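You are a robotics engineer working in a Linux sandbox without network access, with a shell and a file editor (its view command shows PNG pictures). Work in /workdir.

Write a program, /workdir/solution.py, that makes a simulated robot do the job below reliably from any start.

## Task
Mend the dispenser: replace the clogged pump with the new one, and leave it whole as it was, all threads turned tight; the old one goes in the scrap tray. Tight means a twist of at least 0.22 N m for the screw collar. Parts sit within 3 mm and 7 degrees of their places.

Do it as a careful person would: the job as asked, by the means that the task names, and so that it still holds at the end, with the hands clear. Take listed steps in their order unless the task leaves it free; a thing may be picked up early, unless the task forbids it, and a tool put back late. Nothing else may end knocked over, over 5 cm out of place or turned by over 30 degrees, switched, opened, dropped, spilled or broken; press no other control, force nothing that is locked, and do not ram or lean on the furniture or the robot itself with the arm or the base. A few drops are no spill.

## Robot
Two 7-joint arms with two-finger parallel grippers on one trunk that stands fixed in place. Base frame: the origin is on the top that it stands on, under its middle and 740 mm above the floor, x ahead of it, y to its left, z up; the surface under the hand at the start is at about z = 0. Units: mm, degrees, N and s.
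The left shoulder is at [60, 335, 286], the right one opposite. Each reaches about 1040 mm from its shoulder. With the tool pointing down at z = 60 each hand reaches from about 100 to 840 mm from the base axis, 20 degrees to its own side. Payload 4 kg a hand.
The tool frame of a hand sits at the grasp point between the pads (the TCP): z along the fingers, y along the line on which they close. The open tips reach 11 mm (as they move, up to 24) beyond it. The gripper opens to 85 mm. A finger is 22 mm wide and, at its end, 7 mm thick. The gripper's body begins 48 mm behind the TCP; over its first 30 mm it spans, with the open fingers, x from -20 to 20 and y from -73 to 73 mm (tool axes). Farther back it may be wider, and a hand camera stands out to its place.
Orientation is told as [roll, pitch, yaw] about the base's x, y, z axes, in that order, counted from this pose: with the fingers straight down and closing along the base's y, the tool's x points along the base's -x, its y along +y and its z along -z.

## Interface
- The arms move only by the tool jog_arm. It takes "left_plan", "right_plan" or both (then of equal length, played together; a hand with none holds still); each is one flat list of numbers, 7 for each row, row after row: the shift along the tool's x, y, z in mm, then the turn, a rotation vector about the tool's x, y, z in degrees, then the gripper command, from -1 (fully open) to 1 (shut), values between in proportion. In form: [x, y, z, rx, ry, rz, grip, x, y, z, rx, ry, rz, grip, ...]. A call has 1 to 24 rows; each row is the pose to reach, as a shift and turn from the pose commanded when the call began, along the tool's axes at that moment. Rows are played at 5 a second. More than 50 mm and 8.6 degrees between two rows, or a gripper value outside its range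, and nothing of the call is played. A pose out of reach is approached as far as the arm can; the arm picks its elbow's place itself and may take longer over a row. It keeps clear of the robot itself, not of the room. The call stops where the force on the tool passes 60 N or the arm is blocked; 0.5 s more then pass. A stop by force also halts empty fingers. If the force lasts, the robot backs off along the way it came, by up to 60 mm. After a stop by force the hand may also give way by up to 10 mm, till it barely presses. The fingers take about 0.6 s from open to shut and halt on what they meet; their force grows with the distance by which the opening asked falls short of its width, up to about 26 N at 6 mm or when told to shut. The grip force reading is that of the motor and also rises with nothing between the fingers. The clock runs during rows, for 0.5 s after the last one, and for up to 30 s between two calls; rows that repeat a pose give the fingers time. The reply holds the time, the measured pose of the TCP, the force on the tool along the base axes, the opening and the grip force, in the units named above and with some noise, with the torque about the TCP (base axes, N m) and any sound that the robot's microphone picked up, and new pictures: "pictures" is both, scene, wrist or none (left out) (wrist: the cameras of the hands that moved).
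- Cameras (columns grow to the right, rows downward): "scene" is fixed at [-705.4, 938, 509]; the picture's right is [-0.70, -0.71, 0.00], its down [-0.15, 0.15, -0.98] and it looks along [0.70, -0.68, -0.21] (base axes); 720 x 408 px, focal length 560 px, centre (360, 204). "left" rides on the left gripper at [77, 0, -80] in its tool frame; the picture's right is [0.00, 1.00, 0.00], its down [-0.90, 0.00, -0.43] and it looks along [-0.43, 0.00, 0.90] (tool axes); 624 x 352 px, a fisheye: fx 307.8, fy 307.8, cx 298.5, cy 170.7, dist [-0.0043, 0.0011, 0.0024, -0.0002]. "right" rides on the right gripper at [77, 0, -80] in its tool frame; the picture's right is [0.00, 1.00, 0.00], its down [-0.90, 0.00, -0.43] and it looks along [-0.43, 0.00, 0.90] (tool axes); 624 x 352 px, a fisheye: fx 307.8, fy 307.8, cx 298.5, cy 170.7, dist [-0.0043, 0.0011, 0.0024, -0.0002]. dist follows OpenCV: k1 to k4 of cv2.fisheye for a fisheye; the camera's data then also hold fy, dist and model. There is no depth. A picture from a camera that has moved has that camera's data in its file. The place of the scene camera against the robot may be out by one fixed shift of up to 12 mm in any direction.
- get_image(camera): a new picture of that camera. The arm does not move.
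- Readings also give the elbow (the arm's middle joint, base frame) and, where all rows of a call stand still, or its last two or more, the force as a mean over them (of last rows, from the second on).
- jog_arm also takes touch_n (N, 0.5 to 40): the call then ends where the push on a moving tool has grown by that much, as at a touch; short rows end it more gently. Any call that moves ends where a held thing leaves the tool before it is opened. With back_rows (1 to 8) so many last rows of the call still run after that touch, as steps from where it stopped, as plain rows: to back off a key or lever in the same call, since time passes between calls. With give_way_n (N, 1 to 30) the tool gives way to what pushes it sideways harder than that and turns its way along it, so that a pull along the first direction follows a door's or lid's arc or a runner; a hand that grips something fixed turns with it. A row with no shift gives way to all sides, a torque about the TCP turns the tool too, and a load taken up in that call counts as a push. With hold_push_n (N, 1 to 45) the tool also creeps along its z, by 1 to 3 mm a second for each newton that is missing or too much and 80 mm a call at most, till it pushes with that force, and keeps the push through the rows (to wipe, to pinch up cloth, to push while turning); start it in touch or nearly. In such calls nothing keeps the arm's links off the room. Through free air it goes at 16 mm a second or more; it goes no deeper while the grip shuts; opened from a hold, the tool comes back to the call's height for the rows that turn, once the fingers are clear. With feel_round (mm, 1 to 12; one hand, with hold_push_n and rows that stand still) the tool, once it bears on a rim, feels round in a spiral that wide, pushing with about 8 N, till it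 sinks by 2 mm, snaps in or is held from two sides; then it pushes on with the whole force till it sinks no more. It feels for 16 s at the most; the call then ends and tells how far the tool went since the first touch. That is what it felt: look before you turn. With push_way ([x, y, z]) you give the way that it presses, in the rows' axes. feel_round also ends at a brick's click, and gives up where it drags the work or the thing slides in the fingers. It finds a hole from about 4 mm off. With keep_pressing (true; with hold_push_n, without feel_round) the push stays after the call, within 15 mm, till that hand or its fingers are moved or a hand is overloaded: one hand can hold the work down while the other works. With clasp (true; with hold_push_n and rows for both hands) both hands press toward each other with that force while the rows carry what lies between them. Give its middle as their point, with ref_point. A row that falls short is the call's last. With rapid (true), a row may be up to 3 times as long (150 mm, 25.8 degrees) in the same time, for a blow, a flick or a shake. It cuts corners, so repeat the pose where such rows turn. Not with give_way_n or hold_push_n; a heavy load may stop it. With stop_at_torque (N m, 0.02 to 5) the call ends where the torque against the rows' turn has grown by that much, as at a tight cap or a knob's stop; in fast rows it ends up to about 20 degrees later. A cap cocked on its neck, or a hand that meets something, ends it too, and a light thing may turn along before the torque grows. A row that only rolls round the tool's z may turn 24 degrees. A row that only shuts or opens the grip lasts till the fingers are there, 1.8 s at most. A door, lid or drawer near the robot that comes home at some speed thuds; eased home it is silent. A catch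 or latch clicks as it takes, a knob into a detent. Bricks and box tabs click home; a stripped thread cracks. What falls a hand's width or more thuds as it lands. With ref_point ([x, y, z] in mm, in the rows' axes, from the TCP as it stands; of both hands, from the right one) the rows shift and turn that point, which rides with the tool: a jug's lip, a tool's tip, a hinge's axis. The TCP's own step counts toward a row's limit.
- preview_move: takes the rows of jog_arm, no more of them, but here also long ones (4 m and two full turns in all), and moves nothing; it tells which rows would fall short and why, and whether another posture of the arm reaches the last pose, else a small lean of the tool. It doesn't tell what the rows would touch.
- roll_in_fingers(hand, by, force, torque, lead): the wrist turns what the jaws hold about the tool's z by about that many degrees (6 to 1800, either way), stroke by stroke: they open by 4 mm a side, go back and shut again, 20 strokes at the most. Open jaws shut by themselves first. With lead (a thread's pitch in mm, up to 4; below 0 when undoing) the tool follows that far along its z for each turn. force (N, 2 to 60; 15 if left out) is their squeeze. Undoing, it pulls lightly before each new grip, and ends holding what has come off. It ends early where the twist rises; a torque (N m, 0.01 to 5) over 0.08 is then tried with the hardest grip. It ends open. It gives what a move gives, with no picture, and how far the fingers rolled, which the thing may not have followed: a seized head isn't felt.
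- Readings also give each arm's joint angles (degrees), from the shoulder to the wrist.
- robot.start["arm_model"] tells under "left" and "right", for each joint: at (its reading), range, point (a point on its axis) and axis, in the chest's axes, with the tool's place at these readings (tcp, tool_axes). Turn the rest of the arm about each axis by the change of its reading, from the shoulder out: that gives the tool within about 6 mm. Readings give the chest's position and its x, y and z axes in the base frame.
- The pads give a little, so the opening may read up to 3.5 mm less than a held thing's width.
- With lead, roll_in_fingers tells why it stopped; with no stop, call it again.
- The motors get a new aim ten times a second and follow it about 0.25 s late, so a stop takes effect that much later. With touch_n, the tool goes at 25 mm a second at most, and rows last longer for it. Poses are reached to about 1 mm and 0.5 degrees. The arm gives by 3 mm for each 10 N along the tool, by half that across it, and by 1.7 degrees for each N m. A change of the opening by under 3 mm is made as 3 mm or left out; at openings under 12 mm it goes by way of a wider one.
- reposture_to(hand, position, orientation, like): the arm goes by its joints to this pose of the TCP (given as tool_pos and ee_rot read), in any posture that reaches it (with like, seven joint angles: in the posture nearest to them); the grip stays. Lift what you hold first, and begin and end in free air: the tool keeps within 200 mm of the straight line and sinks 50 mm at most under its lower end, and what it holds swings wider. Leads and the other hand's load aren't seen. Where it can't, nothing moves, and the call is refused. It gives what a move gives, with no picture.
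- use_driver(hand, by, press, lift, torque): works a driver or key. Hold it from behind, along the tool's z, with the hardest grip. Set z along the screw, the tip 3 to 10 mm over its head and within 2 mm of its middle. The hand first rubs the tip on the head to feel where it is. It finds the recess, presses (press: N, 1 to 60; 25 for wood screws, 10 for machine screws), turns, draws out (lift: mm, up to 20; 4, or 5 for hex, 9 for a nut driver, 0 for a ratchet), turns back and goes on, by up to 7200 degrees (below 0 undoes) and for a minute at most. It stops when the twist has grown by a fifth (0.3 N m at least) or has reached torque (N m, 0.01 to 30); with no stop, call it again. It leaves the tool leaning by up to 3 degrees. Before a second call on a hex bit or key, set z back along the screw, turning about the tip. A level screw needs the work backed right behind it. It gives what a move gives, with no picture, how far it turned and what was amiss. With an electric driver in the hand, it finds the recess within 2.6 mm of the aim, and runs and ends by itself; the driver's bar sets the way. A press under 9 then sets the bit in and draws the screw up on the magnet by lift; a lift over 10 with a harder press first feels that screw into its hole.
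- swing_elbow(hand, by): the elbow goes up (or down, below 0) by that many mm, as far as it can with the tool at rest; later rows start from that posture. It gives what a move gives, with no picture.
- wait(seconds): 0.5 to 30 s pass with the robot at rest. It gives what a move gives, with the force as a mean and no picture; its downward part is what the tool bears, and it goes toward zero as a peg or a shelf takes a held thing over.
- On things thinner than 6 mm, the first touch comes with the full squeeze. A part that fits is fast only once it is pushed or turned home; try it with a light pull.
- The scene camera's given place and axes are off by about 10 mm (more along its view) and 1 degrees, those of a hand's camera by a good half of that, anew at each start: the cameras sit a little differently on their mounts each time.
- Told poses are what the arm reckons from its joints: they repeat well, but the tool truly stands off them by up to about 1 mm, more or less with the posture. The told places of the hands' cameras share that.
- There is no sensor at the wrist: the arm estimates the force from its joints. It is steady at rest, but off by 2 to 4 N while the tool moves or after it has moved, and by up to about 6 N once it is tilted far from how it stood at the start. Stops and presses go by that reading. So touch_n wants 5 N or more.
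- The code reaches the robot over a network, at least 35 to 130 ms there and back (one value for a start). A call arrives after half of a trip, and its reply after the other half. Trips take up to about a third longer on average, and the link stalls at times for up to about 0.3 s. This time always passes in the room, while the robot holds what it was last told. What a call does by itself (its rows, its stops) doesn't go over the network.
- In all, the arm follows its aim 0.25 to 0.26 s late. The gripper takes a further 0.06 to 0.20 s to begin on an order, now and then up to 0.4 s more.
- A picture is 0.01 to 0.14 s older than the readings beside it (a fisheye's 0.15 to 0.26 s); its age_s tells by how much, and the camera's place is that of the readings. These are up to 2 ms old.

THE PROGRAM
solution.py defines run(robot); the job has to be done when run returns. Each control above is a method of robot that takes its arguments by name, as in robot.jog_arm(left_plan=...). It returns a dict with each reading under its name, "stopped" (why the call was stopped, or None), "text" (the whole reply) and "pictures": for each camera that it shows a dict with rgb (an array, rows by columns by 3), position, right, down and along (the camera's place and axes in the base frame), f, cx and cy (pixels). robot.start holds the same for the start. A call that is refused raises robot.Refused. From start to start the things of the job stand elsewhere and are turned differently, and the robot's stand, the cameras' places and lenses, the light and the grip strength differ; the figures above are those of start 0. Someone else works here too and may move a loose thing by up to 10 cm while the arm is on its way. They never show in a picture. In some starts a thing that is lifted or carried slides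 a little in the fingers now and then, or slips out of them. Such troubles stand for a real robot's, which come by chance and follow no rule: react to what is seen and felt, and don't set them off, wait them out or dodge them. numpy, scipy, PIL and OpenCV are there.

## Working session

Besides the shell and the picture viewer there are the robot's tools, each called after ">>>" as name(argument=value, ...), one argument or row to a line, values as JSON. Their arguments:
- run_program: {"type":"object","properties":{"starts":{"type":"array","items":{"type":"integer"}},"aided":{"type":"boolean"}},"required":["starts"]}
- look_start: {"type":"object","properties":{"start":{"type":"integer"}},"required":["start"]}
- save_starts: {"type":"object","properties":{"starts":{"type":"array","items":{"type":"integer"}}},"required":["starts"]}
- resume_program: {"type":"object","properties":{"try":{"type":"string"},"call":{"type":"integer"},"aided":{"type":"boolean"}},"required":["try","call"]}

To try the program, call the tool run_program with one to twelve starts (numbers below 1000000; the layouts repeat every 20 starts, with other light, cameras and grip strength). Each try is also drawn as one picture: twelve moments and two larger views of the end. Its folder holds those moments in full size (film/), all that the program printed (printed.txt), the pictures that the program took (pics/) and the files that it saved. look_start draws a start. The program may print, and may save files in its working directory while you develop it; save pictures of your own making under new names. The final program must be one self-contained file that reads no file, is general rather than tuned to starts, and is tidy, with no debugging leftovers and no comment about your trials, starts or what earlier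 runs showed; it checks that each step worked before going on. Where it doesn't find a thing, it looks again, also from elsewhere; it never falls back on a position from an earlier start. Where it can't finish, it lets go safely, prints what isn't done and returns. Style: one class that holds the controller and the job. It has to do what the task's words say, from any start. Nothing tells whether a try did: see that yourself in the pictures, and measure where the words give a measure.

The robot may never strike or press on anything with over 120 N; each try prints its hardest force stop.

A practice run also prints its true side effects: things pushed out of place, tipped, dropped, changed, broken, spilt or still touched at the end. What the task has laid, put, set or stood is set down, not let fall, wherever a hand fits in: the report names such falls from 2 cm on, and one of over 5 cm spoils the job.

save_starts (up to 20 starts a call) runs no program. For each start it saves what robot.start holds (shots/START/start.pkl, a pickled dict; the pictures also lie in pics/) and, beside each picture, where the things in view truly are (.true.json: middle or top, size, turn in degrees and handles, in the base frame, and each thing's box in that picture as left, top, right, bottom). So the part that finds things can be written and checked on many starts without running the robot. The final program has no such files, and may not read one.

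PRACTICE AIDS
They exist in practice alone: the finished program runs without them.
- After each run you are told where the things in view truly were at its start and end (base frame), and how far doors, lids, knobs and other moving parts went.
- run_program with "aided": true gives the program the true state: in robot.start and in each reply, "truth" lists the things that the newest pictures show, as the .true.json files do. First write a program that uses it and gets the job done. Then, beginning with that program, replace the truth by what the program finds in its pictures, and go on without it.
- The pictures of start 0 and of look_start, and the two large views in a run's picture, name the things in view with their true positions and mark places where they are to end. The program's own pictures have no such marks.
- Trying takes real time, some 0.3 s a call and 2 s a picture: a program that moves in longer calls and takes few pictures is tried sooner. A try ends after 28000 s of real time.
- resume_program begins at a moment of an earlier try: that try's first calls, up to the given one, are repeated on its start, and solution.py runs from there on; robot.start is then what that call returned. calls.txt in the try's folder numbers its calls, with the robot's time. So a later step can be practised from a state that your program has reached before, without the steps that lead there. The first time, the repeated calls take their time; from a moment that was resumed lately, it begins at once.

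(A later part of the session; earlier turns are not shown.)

View /tmp/s.png

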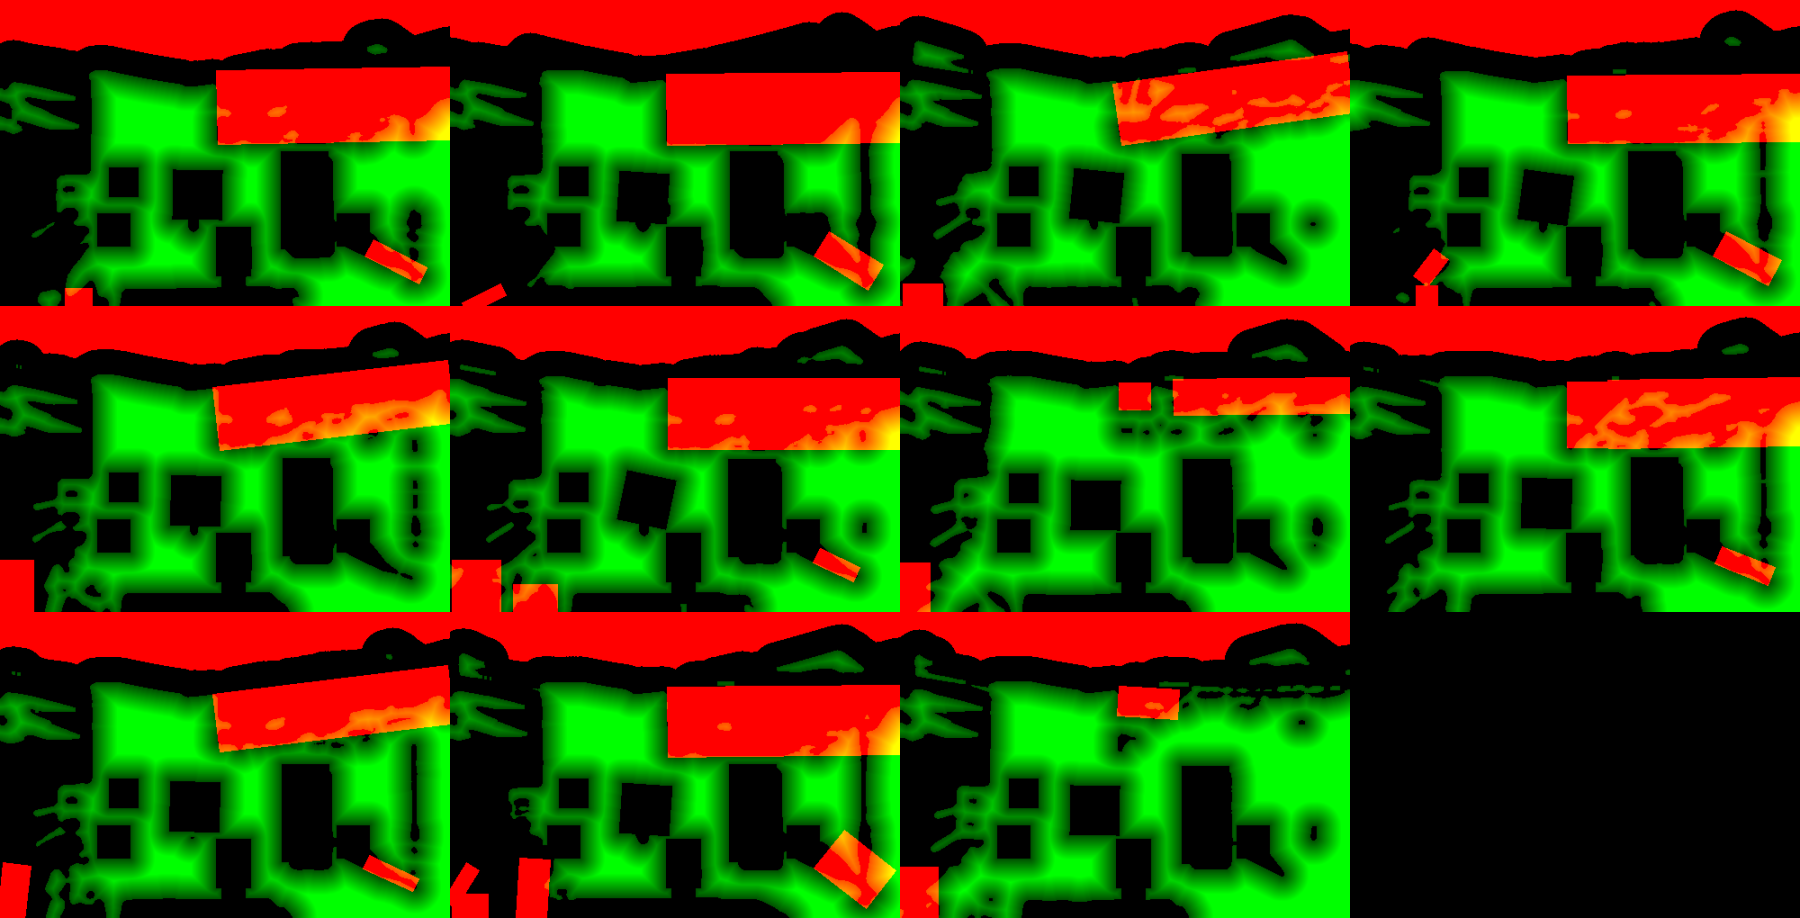

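```bash
cd /workdir && wc -l dev/main.py dev/wrap.py && sed -n 1,420p dev/main.py
```

```text
 1023 dev/main.py
   47 dev/wrap.py
 1070 total
"""Replace the clogged pump of the dispenser with the new one.

The left arm does the job, guided by its hand camera. Lengths are in mm and angles in degrees.
A pose is [x, y, z, roll, pitch, yaw] in the base frame. In the hand's own frame, as used here,
the fingers point along -z and close along y, and the camera stands out towards -x.
"""
import cv2
import numpy as np
from scipy.ndimage import distance_transform_edt, map_coordinates
from scipy.spatial.transform import Rotation


def rotation(pose):
    return Rotation.from_euler("xyz", pose[-3:], degrees=True).as_matrix()


def turn(vector):
    return Rotation.from_rotvec(vector, degrees=True).as_matrix()


def turn_between(a, b):
    return Rotation.from_matrix(a.T @ b).as_rotvec(degrees=True)


def at(xy, z, yaw=0, roll=0, pitch=0):
    return np.array([xy[0], xy[1], z, roll, pitch, yaw], float)


def placed(points, pose):
    return points @ rotation(pose).T + pose[:3]


def raised(pose, by):
    return pose + [0, 0, by, 0, 0, 0]


def backed(pose, by):
    return np.r_[placed(np.array([0, 0, by]), pose), pose[3:]]


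def tilt(pose):
    return np.degrees(np.arccos(np.clip(rotation(pose)[2, 2], -1, 1)))


def apart(a, b):
    return np.hypot(a[0] - b[0], a[1] - b[1])


def wrap(angle):
    return (angle + 180) % 360 - 180


def ramp(value, zero, one):
    return np.clip((value - zero) / (one - zero), 0, 1)


def lathe(*profile):
    a = np.radians(np.arange(0, 360, 15))
    return np.vstack([np.c_[r * np.cos(a), r * np.sin(a), np.full(len(a), z)] for r, z in profile])


def rod(radius, a, b):
    way = np.subtract(b, a)
    body = lathe((radius, 0), (radius, np.linalg.norm(way)))
    return body @ turn([0, np.degrees(np.arctan2(way[0], way[2])), 0]).T + a


def box(xs, ys, zs):
    return np.array([[x, y, z] for x in xs for y in ys for z in zs], float)


HEAD, SLEEVE, COLLAR, OLD, NEW = "pump head", "stroke sleeve", "screw collar", "clogged pump", "new pump"

# Shapes are lists of convex pieces. A pump's origin lies under its flange, that of the others in their foot.
PUMP = [lathe((4, -125), (4, -95)), lathe((4, -95), (4, -66)), lathe((4, -70), (11, -58), (11, 0)),
        lathe((17, 0), (17, 3)), lathe((10.5, 3), (10.5, 14)), lathe((6, 14), (6, 72))]
FLANGE, STEM_END = lathe((17, 3)), lathe((5.8, 72))
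COLLAR_HOLE = lathe((11.5, 17.5))

# width: between the pads; grip: height of the TCP over the origin; seat: height of the origin in the
# dispenser; rests: (roll, pitch) in which the part can lie on the bench.
PARTS = {
    HEAD: dict(colour="orange", width=32, grip=33.5, seat=203.5, rests=[(0, 0), (80, 8), (-80, 8), (180, 0)],
               shape=[lathe((12.5, 0), (12.5, 18)), lathe((14, 14.5), (16, 20.7), (16, 27.7), (12.7, 31.4)),
                      rod(3.75, (10, 0, 23.7), (40, 0, 23.3)), rod(3.75, (40, 0, 23.3), (65, 0, 23)),
                      rod(3.75, (65, 0, 23), (67.2, 0, 12))]),
    SLEEVE: dict(colour="black", width=21, grip=27, seat=163, rests=[(0, 0), (0, 90)],
                 shape=[lathe((10.5, 0), (10.5, 19.5))]),
    COLLAR: dict(colour="orange", width=46.5, grip=29.5, seat=136.6, rests=[(0, 0), (180, 0), (0, 90)],
                 shape=[lathe((23.5, 0), (23.5, 16), (23, 18.5))]),
    OLD: dict(colour="ochre", width=12, grip=63, seat=149, rests=[(0, 84)], shape=PUMP),
    NEW: dict(colour="white", width=12, grip=63, seat=149, rests=[(0, 84)], shape=PUMP),
}
STEM_TOP = 221          # height of the stem's end in the dispenser
STAND_TOP = 142         # height of the plate in which the new pump hangs
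THREAD_PITCH = 4
THREAD_LENGTH = 8
TRAY = (137, 67, 32)    # half length, half width, height
TALL = 275              # height taken for anything else that stands on the bench
TIGHT = 0.3             # N m; the 0.22 asked for, with a margin for the torque reading

# Weights of red, green and blue under which a colour is brighter than what lies around it.
CONTRAST = {"orange": (1, -1.6, 0.6), "hole": (-1, 1.6, -0.6), "black": (-0.6, 0, 0),
            "white": (-1.5, 0, 1.8), "ochre": (0, 1, -1.2)}

WORK_YAW = 180          # the camera looks back at the robot, with the bright bench filling its picture
SIDE_YAW = 220          # a level hand comes from the side of its own shoulder
YAWS = range(-30, 391, 10)
READY_POSTURE = [0, 0, -20, 95, 0, 85, -20]
STATIONS = [at((x, y), 420, WORK_YAW) for x, y in ((390, 180), (200, 230), (200, -50), (340, -50))]
MORE_STATIONS = [at((300, 120), 400, 250), at((220, 250), 400, 110), at((200, -130), 400, 110)]
ROBOT = [(at((0, 0), 0), 70, 50, 150), (at((-50, 0), 0), 80, 35, 350),
         (at((60, 332), 0), 47, 47, 340), (at((60, -332), 0), 47, 47, 340)]
TOOL_AXES = np.diag([-1.0, 1.0, -1.0])

CELL = 2.5
GRID = np.stack(np.meshgrid(np.arange(-150, 700, CELL), np.arange(-600, 650, CELL), indexing="ij"), -1)


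class DispenserRepair:
    """The arm's controller, its sight and the job. A step that goes wrong raises RuntimeError."""

    def __init__(self, robot):
        self.robot = robot
        self.reading = dict(robot.start)
        self.hand = np.r_[self.reading["left_tool_pos"], self.reading["left_ee_rot"]]
        self.aim = self.hand[:3], rotation(self.hand)   # the pose that the robot takes as commanded
        self.opening = 85
        self.mount = np.zeros(6)    # correction of the camera's place: shift and turn in its own axes
        self.where = {}             # last known pose of each part
        self.held = None            # name of the part in the fingers
        self.hold = None            # its pose in the hand's frame
        self.last_view = None
        self.dispenser = self.stand = self.tray = None
        self.bench_margin = np.zeros(GRID.shape[:2])            # distance from all that isn't bare bench
        self.tall_distance = np.full(GRID.shape[:2], np.inf)    # distance from tall or unseen things

    # ---------------------------------------------------------------- moving

    def note(self, reply):
        """Take in a reply. The hand's yaw is counted on through full turns, as the wrist is."""
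        wrist_turn = reply["left_joint angles"][6] - self.reading["left_joint angles"][6]
        expected = self.hand[5] - wrist_turn
        self.reading.update(reply)
        self.hand = np.r_[reply["left_tool_pos"], reply["left_ee_rot"]]
        self.hand[5] = expected + wrap(self.hand[5] - expected)
        self.aim = self.hand[:3], rotation(self.hand)
        return reply["stopped"]

    def rows(self, poses):
        position, axes = self.aim
        grip = 1 - 2 * self.opening / 85
        return np.ravel([np.r_[(p[:3] - position) @ axes @ TOOL_AXES, turn_between(axes, rotation(p)) @ TOOL_AXES, grip]
                         for p in poses]).tolist()

    def jog(self, poses, **options):
        """Play poses as the rows of one call; returns why it stopped, or None."""
        gap = self.gap()
        stopped = self.note(self.robot.jog_arm(left_plan=self.rows(poses), **options))
        end = poses[-1]
        if not stopped and self.has_reached(end, 4):
            self.hand[5] = end[5] + wrap(self.hand[5] - end[5])
            self.aim = end[:3], rotation(end)
        if self.held and self.gap() < max(3, gap - 8):
            self.lose()
        return stopped

    def stay(self, count=2, **options):
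        """A call whose rows stand still, so that only the fingers or the options act."""
        aim = self.aim
        row = [0, 0, 0, 0, 0, 0, 1 - 2 * self.opening / 85]
        if not self.note(self.robot.jog_arm(left_plan=row * count, **options)) and not options:
            self.aim = aim

    def slide(self, goal, step, swing=7, **options):
        """Go straight towards goal, by step mm and swing degrees a row; returns why it stopped, or None."""
        way = goal - self.hand
        count = int(np.ceil(max(np.linalg.norm(way[:3]) / step, np.linalg.norm(way[3:]) / swing, 1)))
        poses = [self.hand + way * (k + 1) / count for k in range(count)]
        for first in range(0, count, 24):
            stopped = self.jog(poses[first:first + 24], **options)
            if stopped:
                return stopped
        return None

    def touch(self, goal, step=1.3, force=5):
        """Go gently towards goal; True if the hand met something on the way."""
        return bool(self.slide(goal, step, touch_n=force))

    def move(self, goal, step=35):
        """A move through free air, which has to arrive."""
        stopped = self.slide(goal, step)
        if stopped or not self.has_reached(goal, 7):
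            raise RuntimeError(f"the hand did not reach {np.round(goal[:3])}: {stopped or 'out of reach'}")
        # The next call makes up for a part of the miss; all of it would overshoot.
        position, axes = self.aim
        self.aim = (position + 0.4 * (self.hand[:3] - position),
                    axes @ turn(0.4 * turn_between(axes, rotation(self.hand))))

    def settle(self, goal):
        for _ in range(3):
            if apart(self.hand, goal) < 0.3:
                break
            self.move(goal, 10)

    def has_reached(self, goal, tolerance):
        misses = goal[:3] - self.hand[:3], turn_between(rotation(goal), rotation(self.hand))
        return np.linalg.norm(misses, axis=1).max() < tolerance

    def fingers(self, opening):
        if opening != self.opening:
            self.opening = opening
            self.stay()

    def gap(self):
        return self.reading["left_finger_gap"]

    def twist(self):
        return self.reading["left_ft_torque"][2]

    def route(self, start, goal):
        """Waypoints up, across with the hand upright, and down; no higher than the things in the way ask."""
        upright = np.array([1, 1, 1, 0, 0, 1])
        corners = [start, start * upright, goal * upright, goal]
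        floor = max(start[2], goal[2])
        corners = [raised(c, floor - c[2]) for c in corners]
        body = self.body(self.gap())
        swept = np.vstack([placed(body, a + (b - a) * share) for a, b in zip(corners, corners[1:])
                           for share in np.linspace(0, 1, 2 + int(np.abs(b - a).max() / 12))])
        lift = self.lift_needed(swept)
        return [raised(c, lift) for c in corners] + [goal]

    def travel(self, goal):
        for waypoint in self.route(self.hand, goal):
            if np.abs(waypoint - self.hand).max() > 2.5:
                self.move(waypoint, 15 if self.held else 35)

    def reaches(self, goal):
        poses = [self.hand]
        for waypoint in self.route(self.hand, goal):
            start, pieces = poses[-1], 1 + int(np.abs(waypoint - poses[-1])[3:].max() / 60)
            poses += [start + (waypoint - start) * (k + 1) / pieces for k in range(pieces)]
        return "short" not in self.robot.preview_move(left_plan=self.rows(poses[1:]))["text"]

    def choose(self, options):
        """Of (cost, hand pose, ...) options, the cheapest that the arm can reach."""
        refused = []
        for option in sorted(options, key=lambda o: o[0]):
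            goal = option[1]
            if len(refused) < 20 and not any(np.abs((goal - r) / [60, 60, 60, 12, 12, 12]).max() < 1 for r in refused):
                if self.reaches(goal):
                    return option[1:]
                refused.append(goal)
        raise RuntimeError("the hand has no way to get there")

    # ---------------------------------------------------------------- keeping clear

    @staticmethod
    def tip(gap):
        """How far the fingertips reach beyond the TCP."""
        return np.interp(gap, [21, 32, 47, 60, 85], [24.3, 23.4, 21.4, 19.1, 11])

    def finger_pieces(self, gap):
        end, side = -self.tip(gap), gap / 2
        pieces = [box((-11, 11), (side, side + 7), (end, end + 19, end + 38)),
                  np.vstack([box((-7, 7), (side + 7, side + 12), [end + 22]),
                             box((-13, 13), (side + 7, side + 24), [end + 48])]),
                  np.vstack([box((-20, 20), (side + 4, side + 32), [end + 50]), box((-20, 20), (8, 40, 73), [75])])]
        return pieces + [piece * [1, -1, 1] for piece in pieces]

    def body(self, gap):
        """Points on the fingers, wrist, camera and load, in the hand's frame."""
        wrist = lathe((40, 80), (40, 115), *[(48, z) for z in range(150, 340, 35)])[::2]
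        points = self.finger_pieces(gap) + [wrist, box((-100, -75, -50), (-25, 0, 25), (65, 110))]
        if self.held:
            points += [placed(piece[::3], self.hold) for piece in PARTS[self.held]["shape"]]
        return np.vstack(points)

    def blocks(self, leave_out=None):
        """The known things as upright blocks: (pose, half length, half width, height)."""
        blocks = list(ROBOT)
        if self.dispenser is not None:
            blocks += [(self.dispenser, 70, 70, 10), (self.dispenser, 57, 57, 36), (self.dispenser, 46, 46, 150),
                       (self.stand, 42, 42, STAND_TOP), (self.tray, *TRAY)]
        for name, pose in self.where.items():
            if name not in (self.held, leave_out):
                for piece in PARTS[name]["shape"]:
                    points = placed(piece, pose * [0, 0, 1, 1, 1, 0])
                    low, high = points.min(0), points.max(0)
                    middle = placed((low + high) / 2, at(pose, 0, pose[5]))
                    blocks.append((at(middle, 0, pose[5]), *(high - low)[:2] / 2, high[2]))
        return blocks

    @staticmethod
    def beside(points, pose, half_length, half_width):
        """Level distance of points from a block, below zero inside it."""
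        out = np.abs((points[..., :2] - pose[:2]) @ rotation(pose)[:2, :2]) - [half_length, half_width]
        return np.linalg.norm(np.maximum(out, 0), axis=-1) + np.minimum(out.max(-1), 0)

    @staticmethod
    def mapped(chart, points):
        cells = np.clip((points[..., :2] - GRID[0, 0]) / CELL + 0.5, 0, np.subtract(chart.shape, 1)).astype(int)
        return chart[cells[..., 0], cells[..., 1]]

    def clearance(self, points, blocks):
        """Least distance of the points from the things around, up to 40; below zero if they are inside one."""
        least = min(40, np.maximum(self.mapped(self.tall_distance, points), points[:, 2] - TALL).min())
        for *block, height in blocks:
            low = points[points[:, 2] < height + least]
            if len(low):
                least = min(least, np.maximum(self.beside(low, *block), low[:, 2] - height).min())
        return least

    def lift_needed(self, points, margin=14):
        """How far the points have to rise to clear the bench and all that stands on it."""
        floor = np.where(self.mapped(self.tall_distance, points) < margin, TALL, 0)
        for *block, height in self.blocks():
            floor = np.maximum(floor, height * (self.beside(points, *block) < margin))
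        return max(0, (floor + margin - points[:, 2]).max())

    def roomy(self, options, gap, leave_out=None):
        """Those (cost, hand pose, ...) options in which the hand fits, costing more the tighter they are."""
        body, blocks = self.body(gap), self.blocks(leave_out)
        rooms = [self.clearance(placed(body, option[1]), blocks) for option in options]
        return [(cost + (40 - room) ** 2 / 12, *rest) for (cost, *rest), room in zip(options, rooms) if room > -6]

    def chart_bench(self, views):
        """Chart where the bench is bare, and where something tall stands or nothing is known."""
        seen = {colour: np.nanmax([self.from_above(v, colour, 0) for v in views] + [0 * GRID[..., 0]], 0) > 0.5
                for colour in ("wood", "white", "grey")}
        bare = cv2.medianBlur(np.uint8(seen["wood"]), 9) > 0
        tall = np.uint8(distance_transform_edt(~bare & ~seen["grey"]) * CELL > 70)
        white = cv2.morphologyEx(np.uint8(seen["white"] & ~bare), cv2.MORPH_OPEN, np.ones((5, 5), np.uint8))
        for *block, _ in self.blocks():
            distance = self.beside(GRID, *block)
            bare[distance < 0] = False
            white[distance < 25] = 0
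        for contour in cv2.findContours(white, cv2.RETR_EXTERNAL, cv2.CHAIN_APPROX_SIMPLE)[0]:
            if cv2.contourArea(contour) * CELL ** 2 > 50 ** 2:
                cv2.fillConvexPoly(tall, np.int32(cv2.boxPoints(cv2.minAreaRect(contour))), 1)
        self.bench_margin = distance_transform_edt(bare) * CELL
        self.tall_distance = (distance_transform_edt(1 - tall) - distance_transform_edt(tall)) * CELL

    # ---------------------------------------------------------------- seeing

    def look(self):
        aim = self.aim
        self.note(self.robot.wait(seconds=0.5))
        self.aim = aim
        return self.prepare(self.robot.get_image(camera="left")["pictures"]["left"])

    def prepare(self, picture):
        view = dict(picture, axes=np.c_[picture["right"], picture["down"], picture["along"]])
        rgb = cv2.GaussianBlur(np.float32(picture["rgb"]), (0, 0), 0.7)
        view["tones"] = 16 * np.sqrt(rgb + 4)
        fingers = np.zeros(rgb.shape[:2], np.uint8)
        for piece in self.finger_pieces(self.gap()):
            cv2.fillConvexPoly(fingers, cv2.convexHull(np.int32(self.project(view, placed(piece, self.hand)))), 1)
        view["fingers"] = cv2.dilate(fingers, np.ones((11, 11), np.uint8))
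        return dict(view, **self.colours(*cv2.split(rgb)))

    @staticmethod
    def colours(red, green, blue):
        """How much each pixel looks like each colour, from 0 to 1, whatever the exposure and colour cast."""
        top = np.percentile(red, 99)
        warmth = (red - blue) / (red + 20)
        wood_warmth = max(np.percentile(warmth[red >= np.median(red)], 70), 0.18)
        warm = ramp(warmth / wood_warmth, 0.45, 0.7)
        if np.mean(red > top - 10) > 0.12:
            # Overexposed wood keeps only a tinge of yellow.
            warm = np.maximum(warm, ramp(green - blue, 5, 11) * ramp(top - green, 22, 12))
        orange = ramp((red - 1.6 * green + 0.6 * blue) / (red + 20), 0.12, 0.22) * ramp(red, 40, 70)
        grey = ramp(red - blue, 50, 36) * ramp(red / top, 0.85, 0.75)
        return dict(orange=orange, grey=grey * ramp(red, 50, 70),
                    ochre=ramp((green - blue) / (red + 20) - 0.6 * wood_warmth, 0.08, 0.15),
                    black=ramp(red, 125, 85) * ramp(red - blue, 45, 25),
                    white=(1 - warm) * ramp(red / top, 0.55, 0.7),
                    wood=warm * ramp(red / top, 0.45, 0.6) * (1 - orange) * (1 - grey))

    def project(self, view, points, mount=None):
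        mount = self.mount if mount is None else mount
        rays = ((points - view["position"]) @ view["axes"] - mount[:3]) @ turn(mount[3:])
        across = np.hypot(rays[..., 0], rays[..., 1]) + 1e-9
        angle = np.arctan2(across, rays[..., 2])
        radius = angle * np.polyval([*view["dist"][::-1], 1], angle ** 2)
        return rays[..., :2] * (radius / across)[..., None] * [view["f"], view["fy"]] + [view["cx"], view["cy"]]

    @staticmethod
    def sample(image, pixels, outside):
        return map_coordinates(image, [pixels[..., 1], pixels[..., 0]], order=1, cval=outside)

    def from_above(self, view, colour, z):
        """How much each cell of the grid shows this colour at height z; NaN where the view doesn't tell."""
        pixels = self.project(view, np.dstack([GRID, np.full(GRID.shape[:2], z)]))
        return self.sample(np.where(view["fingers"], np.nan, view[colour]), pixels, np.nan)

    def merged(self, views, colour, z):
        charts = np.array([self.from_above(view, colour, z) for view in views])
        return np.float32(np.nansum(charts, 0) / np.maximum(np.isfinite(charts).sum(0), 1))

    @staticmethod
    def match(inside, around, pieces):
        """Chart of how well the pieces, set on each cell, cover `inside` and are ringed by `around`."""
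        half = int(np.abs(np.vstack(pieces)[:, :2]).max() / CELL) + 7
        core = np.zeros((2 * half + 1, 2 * half + 1), np.uint8)
        for piece in pieces:
            cv2.fillConvexPoly(core, cv2.convexHull(np.int32(piece[:, 1::-1] / CELL + half + 0.5)), 1)
        ring = np.abs(distance_transform_edt(1 - core) - 3.5) < 1.5
        return (cv2.filter2D(inside, -1, np.float32(core / core.sum()))
                * cv2.filter2D(around, -1, np.float32(ring / ring.sum())))

    @staticmethod
    def peak(chart):
        cell = np.unravel_index(np.argmax(chart), chart.shape)
        return chart[cell], GRID[cell]

    def outline(self, view, pieces, pose, cover):
        """Visible points of a shape's outline: in its own frame, as pixels, and their outward normals."""
        hulls, points, normals = [], [], []
        for index, solid in enumerate([placed(piece, pose) for piece in pieces] + cover):
```

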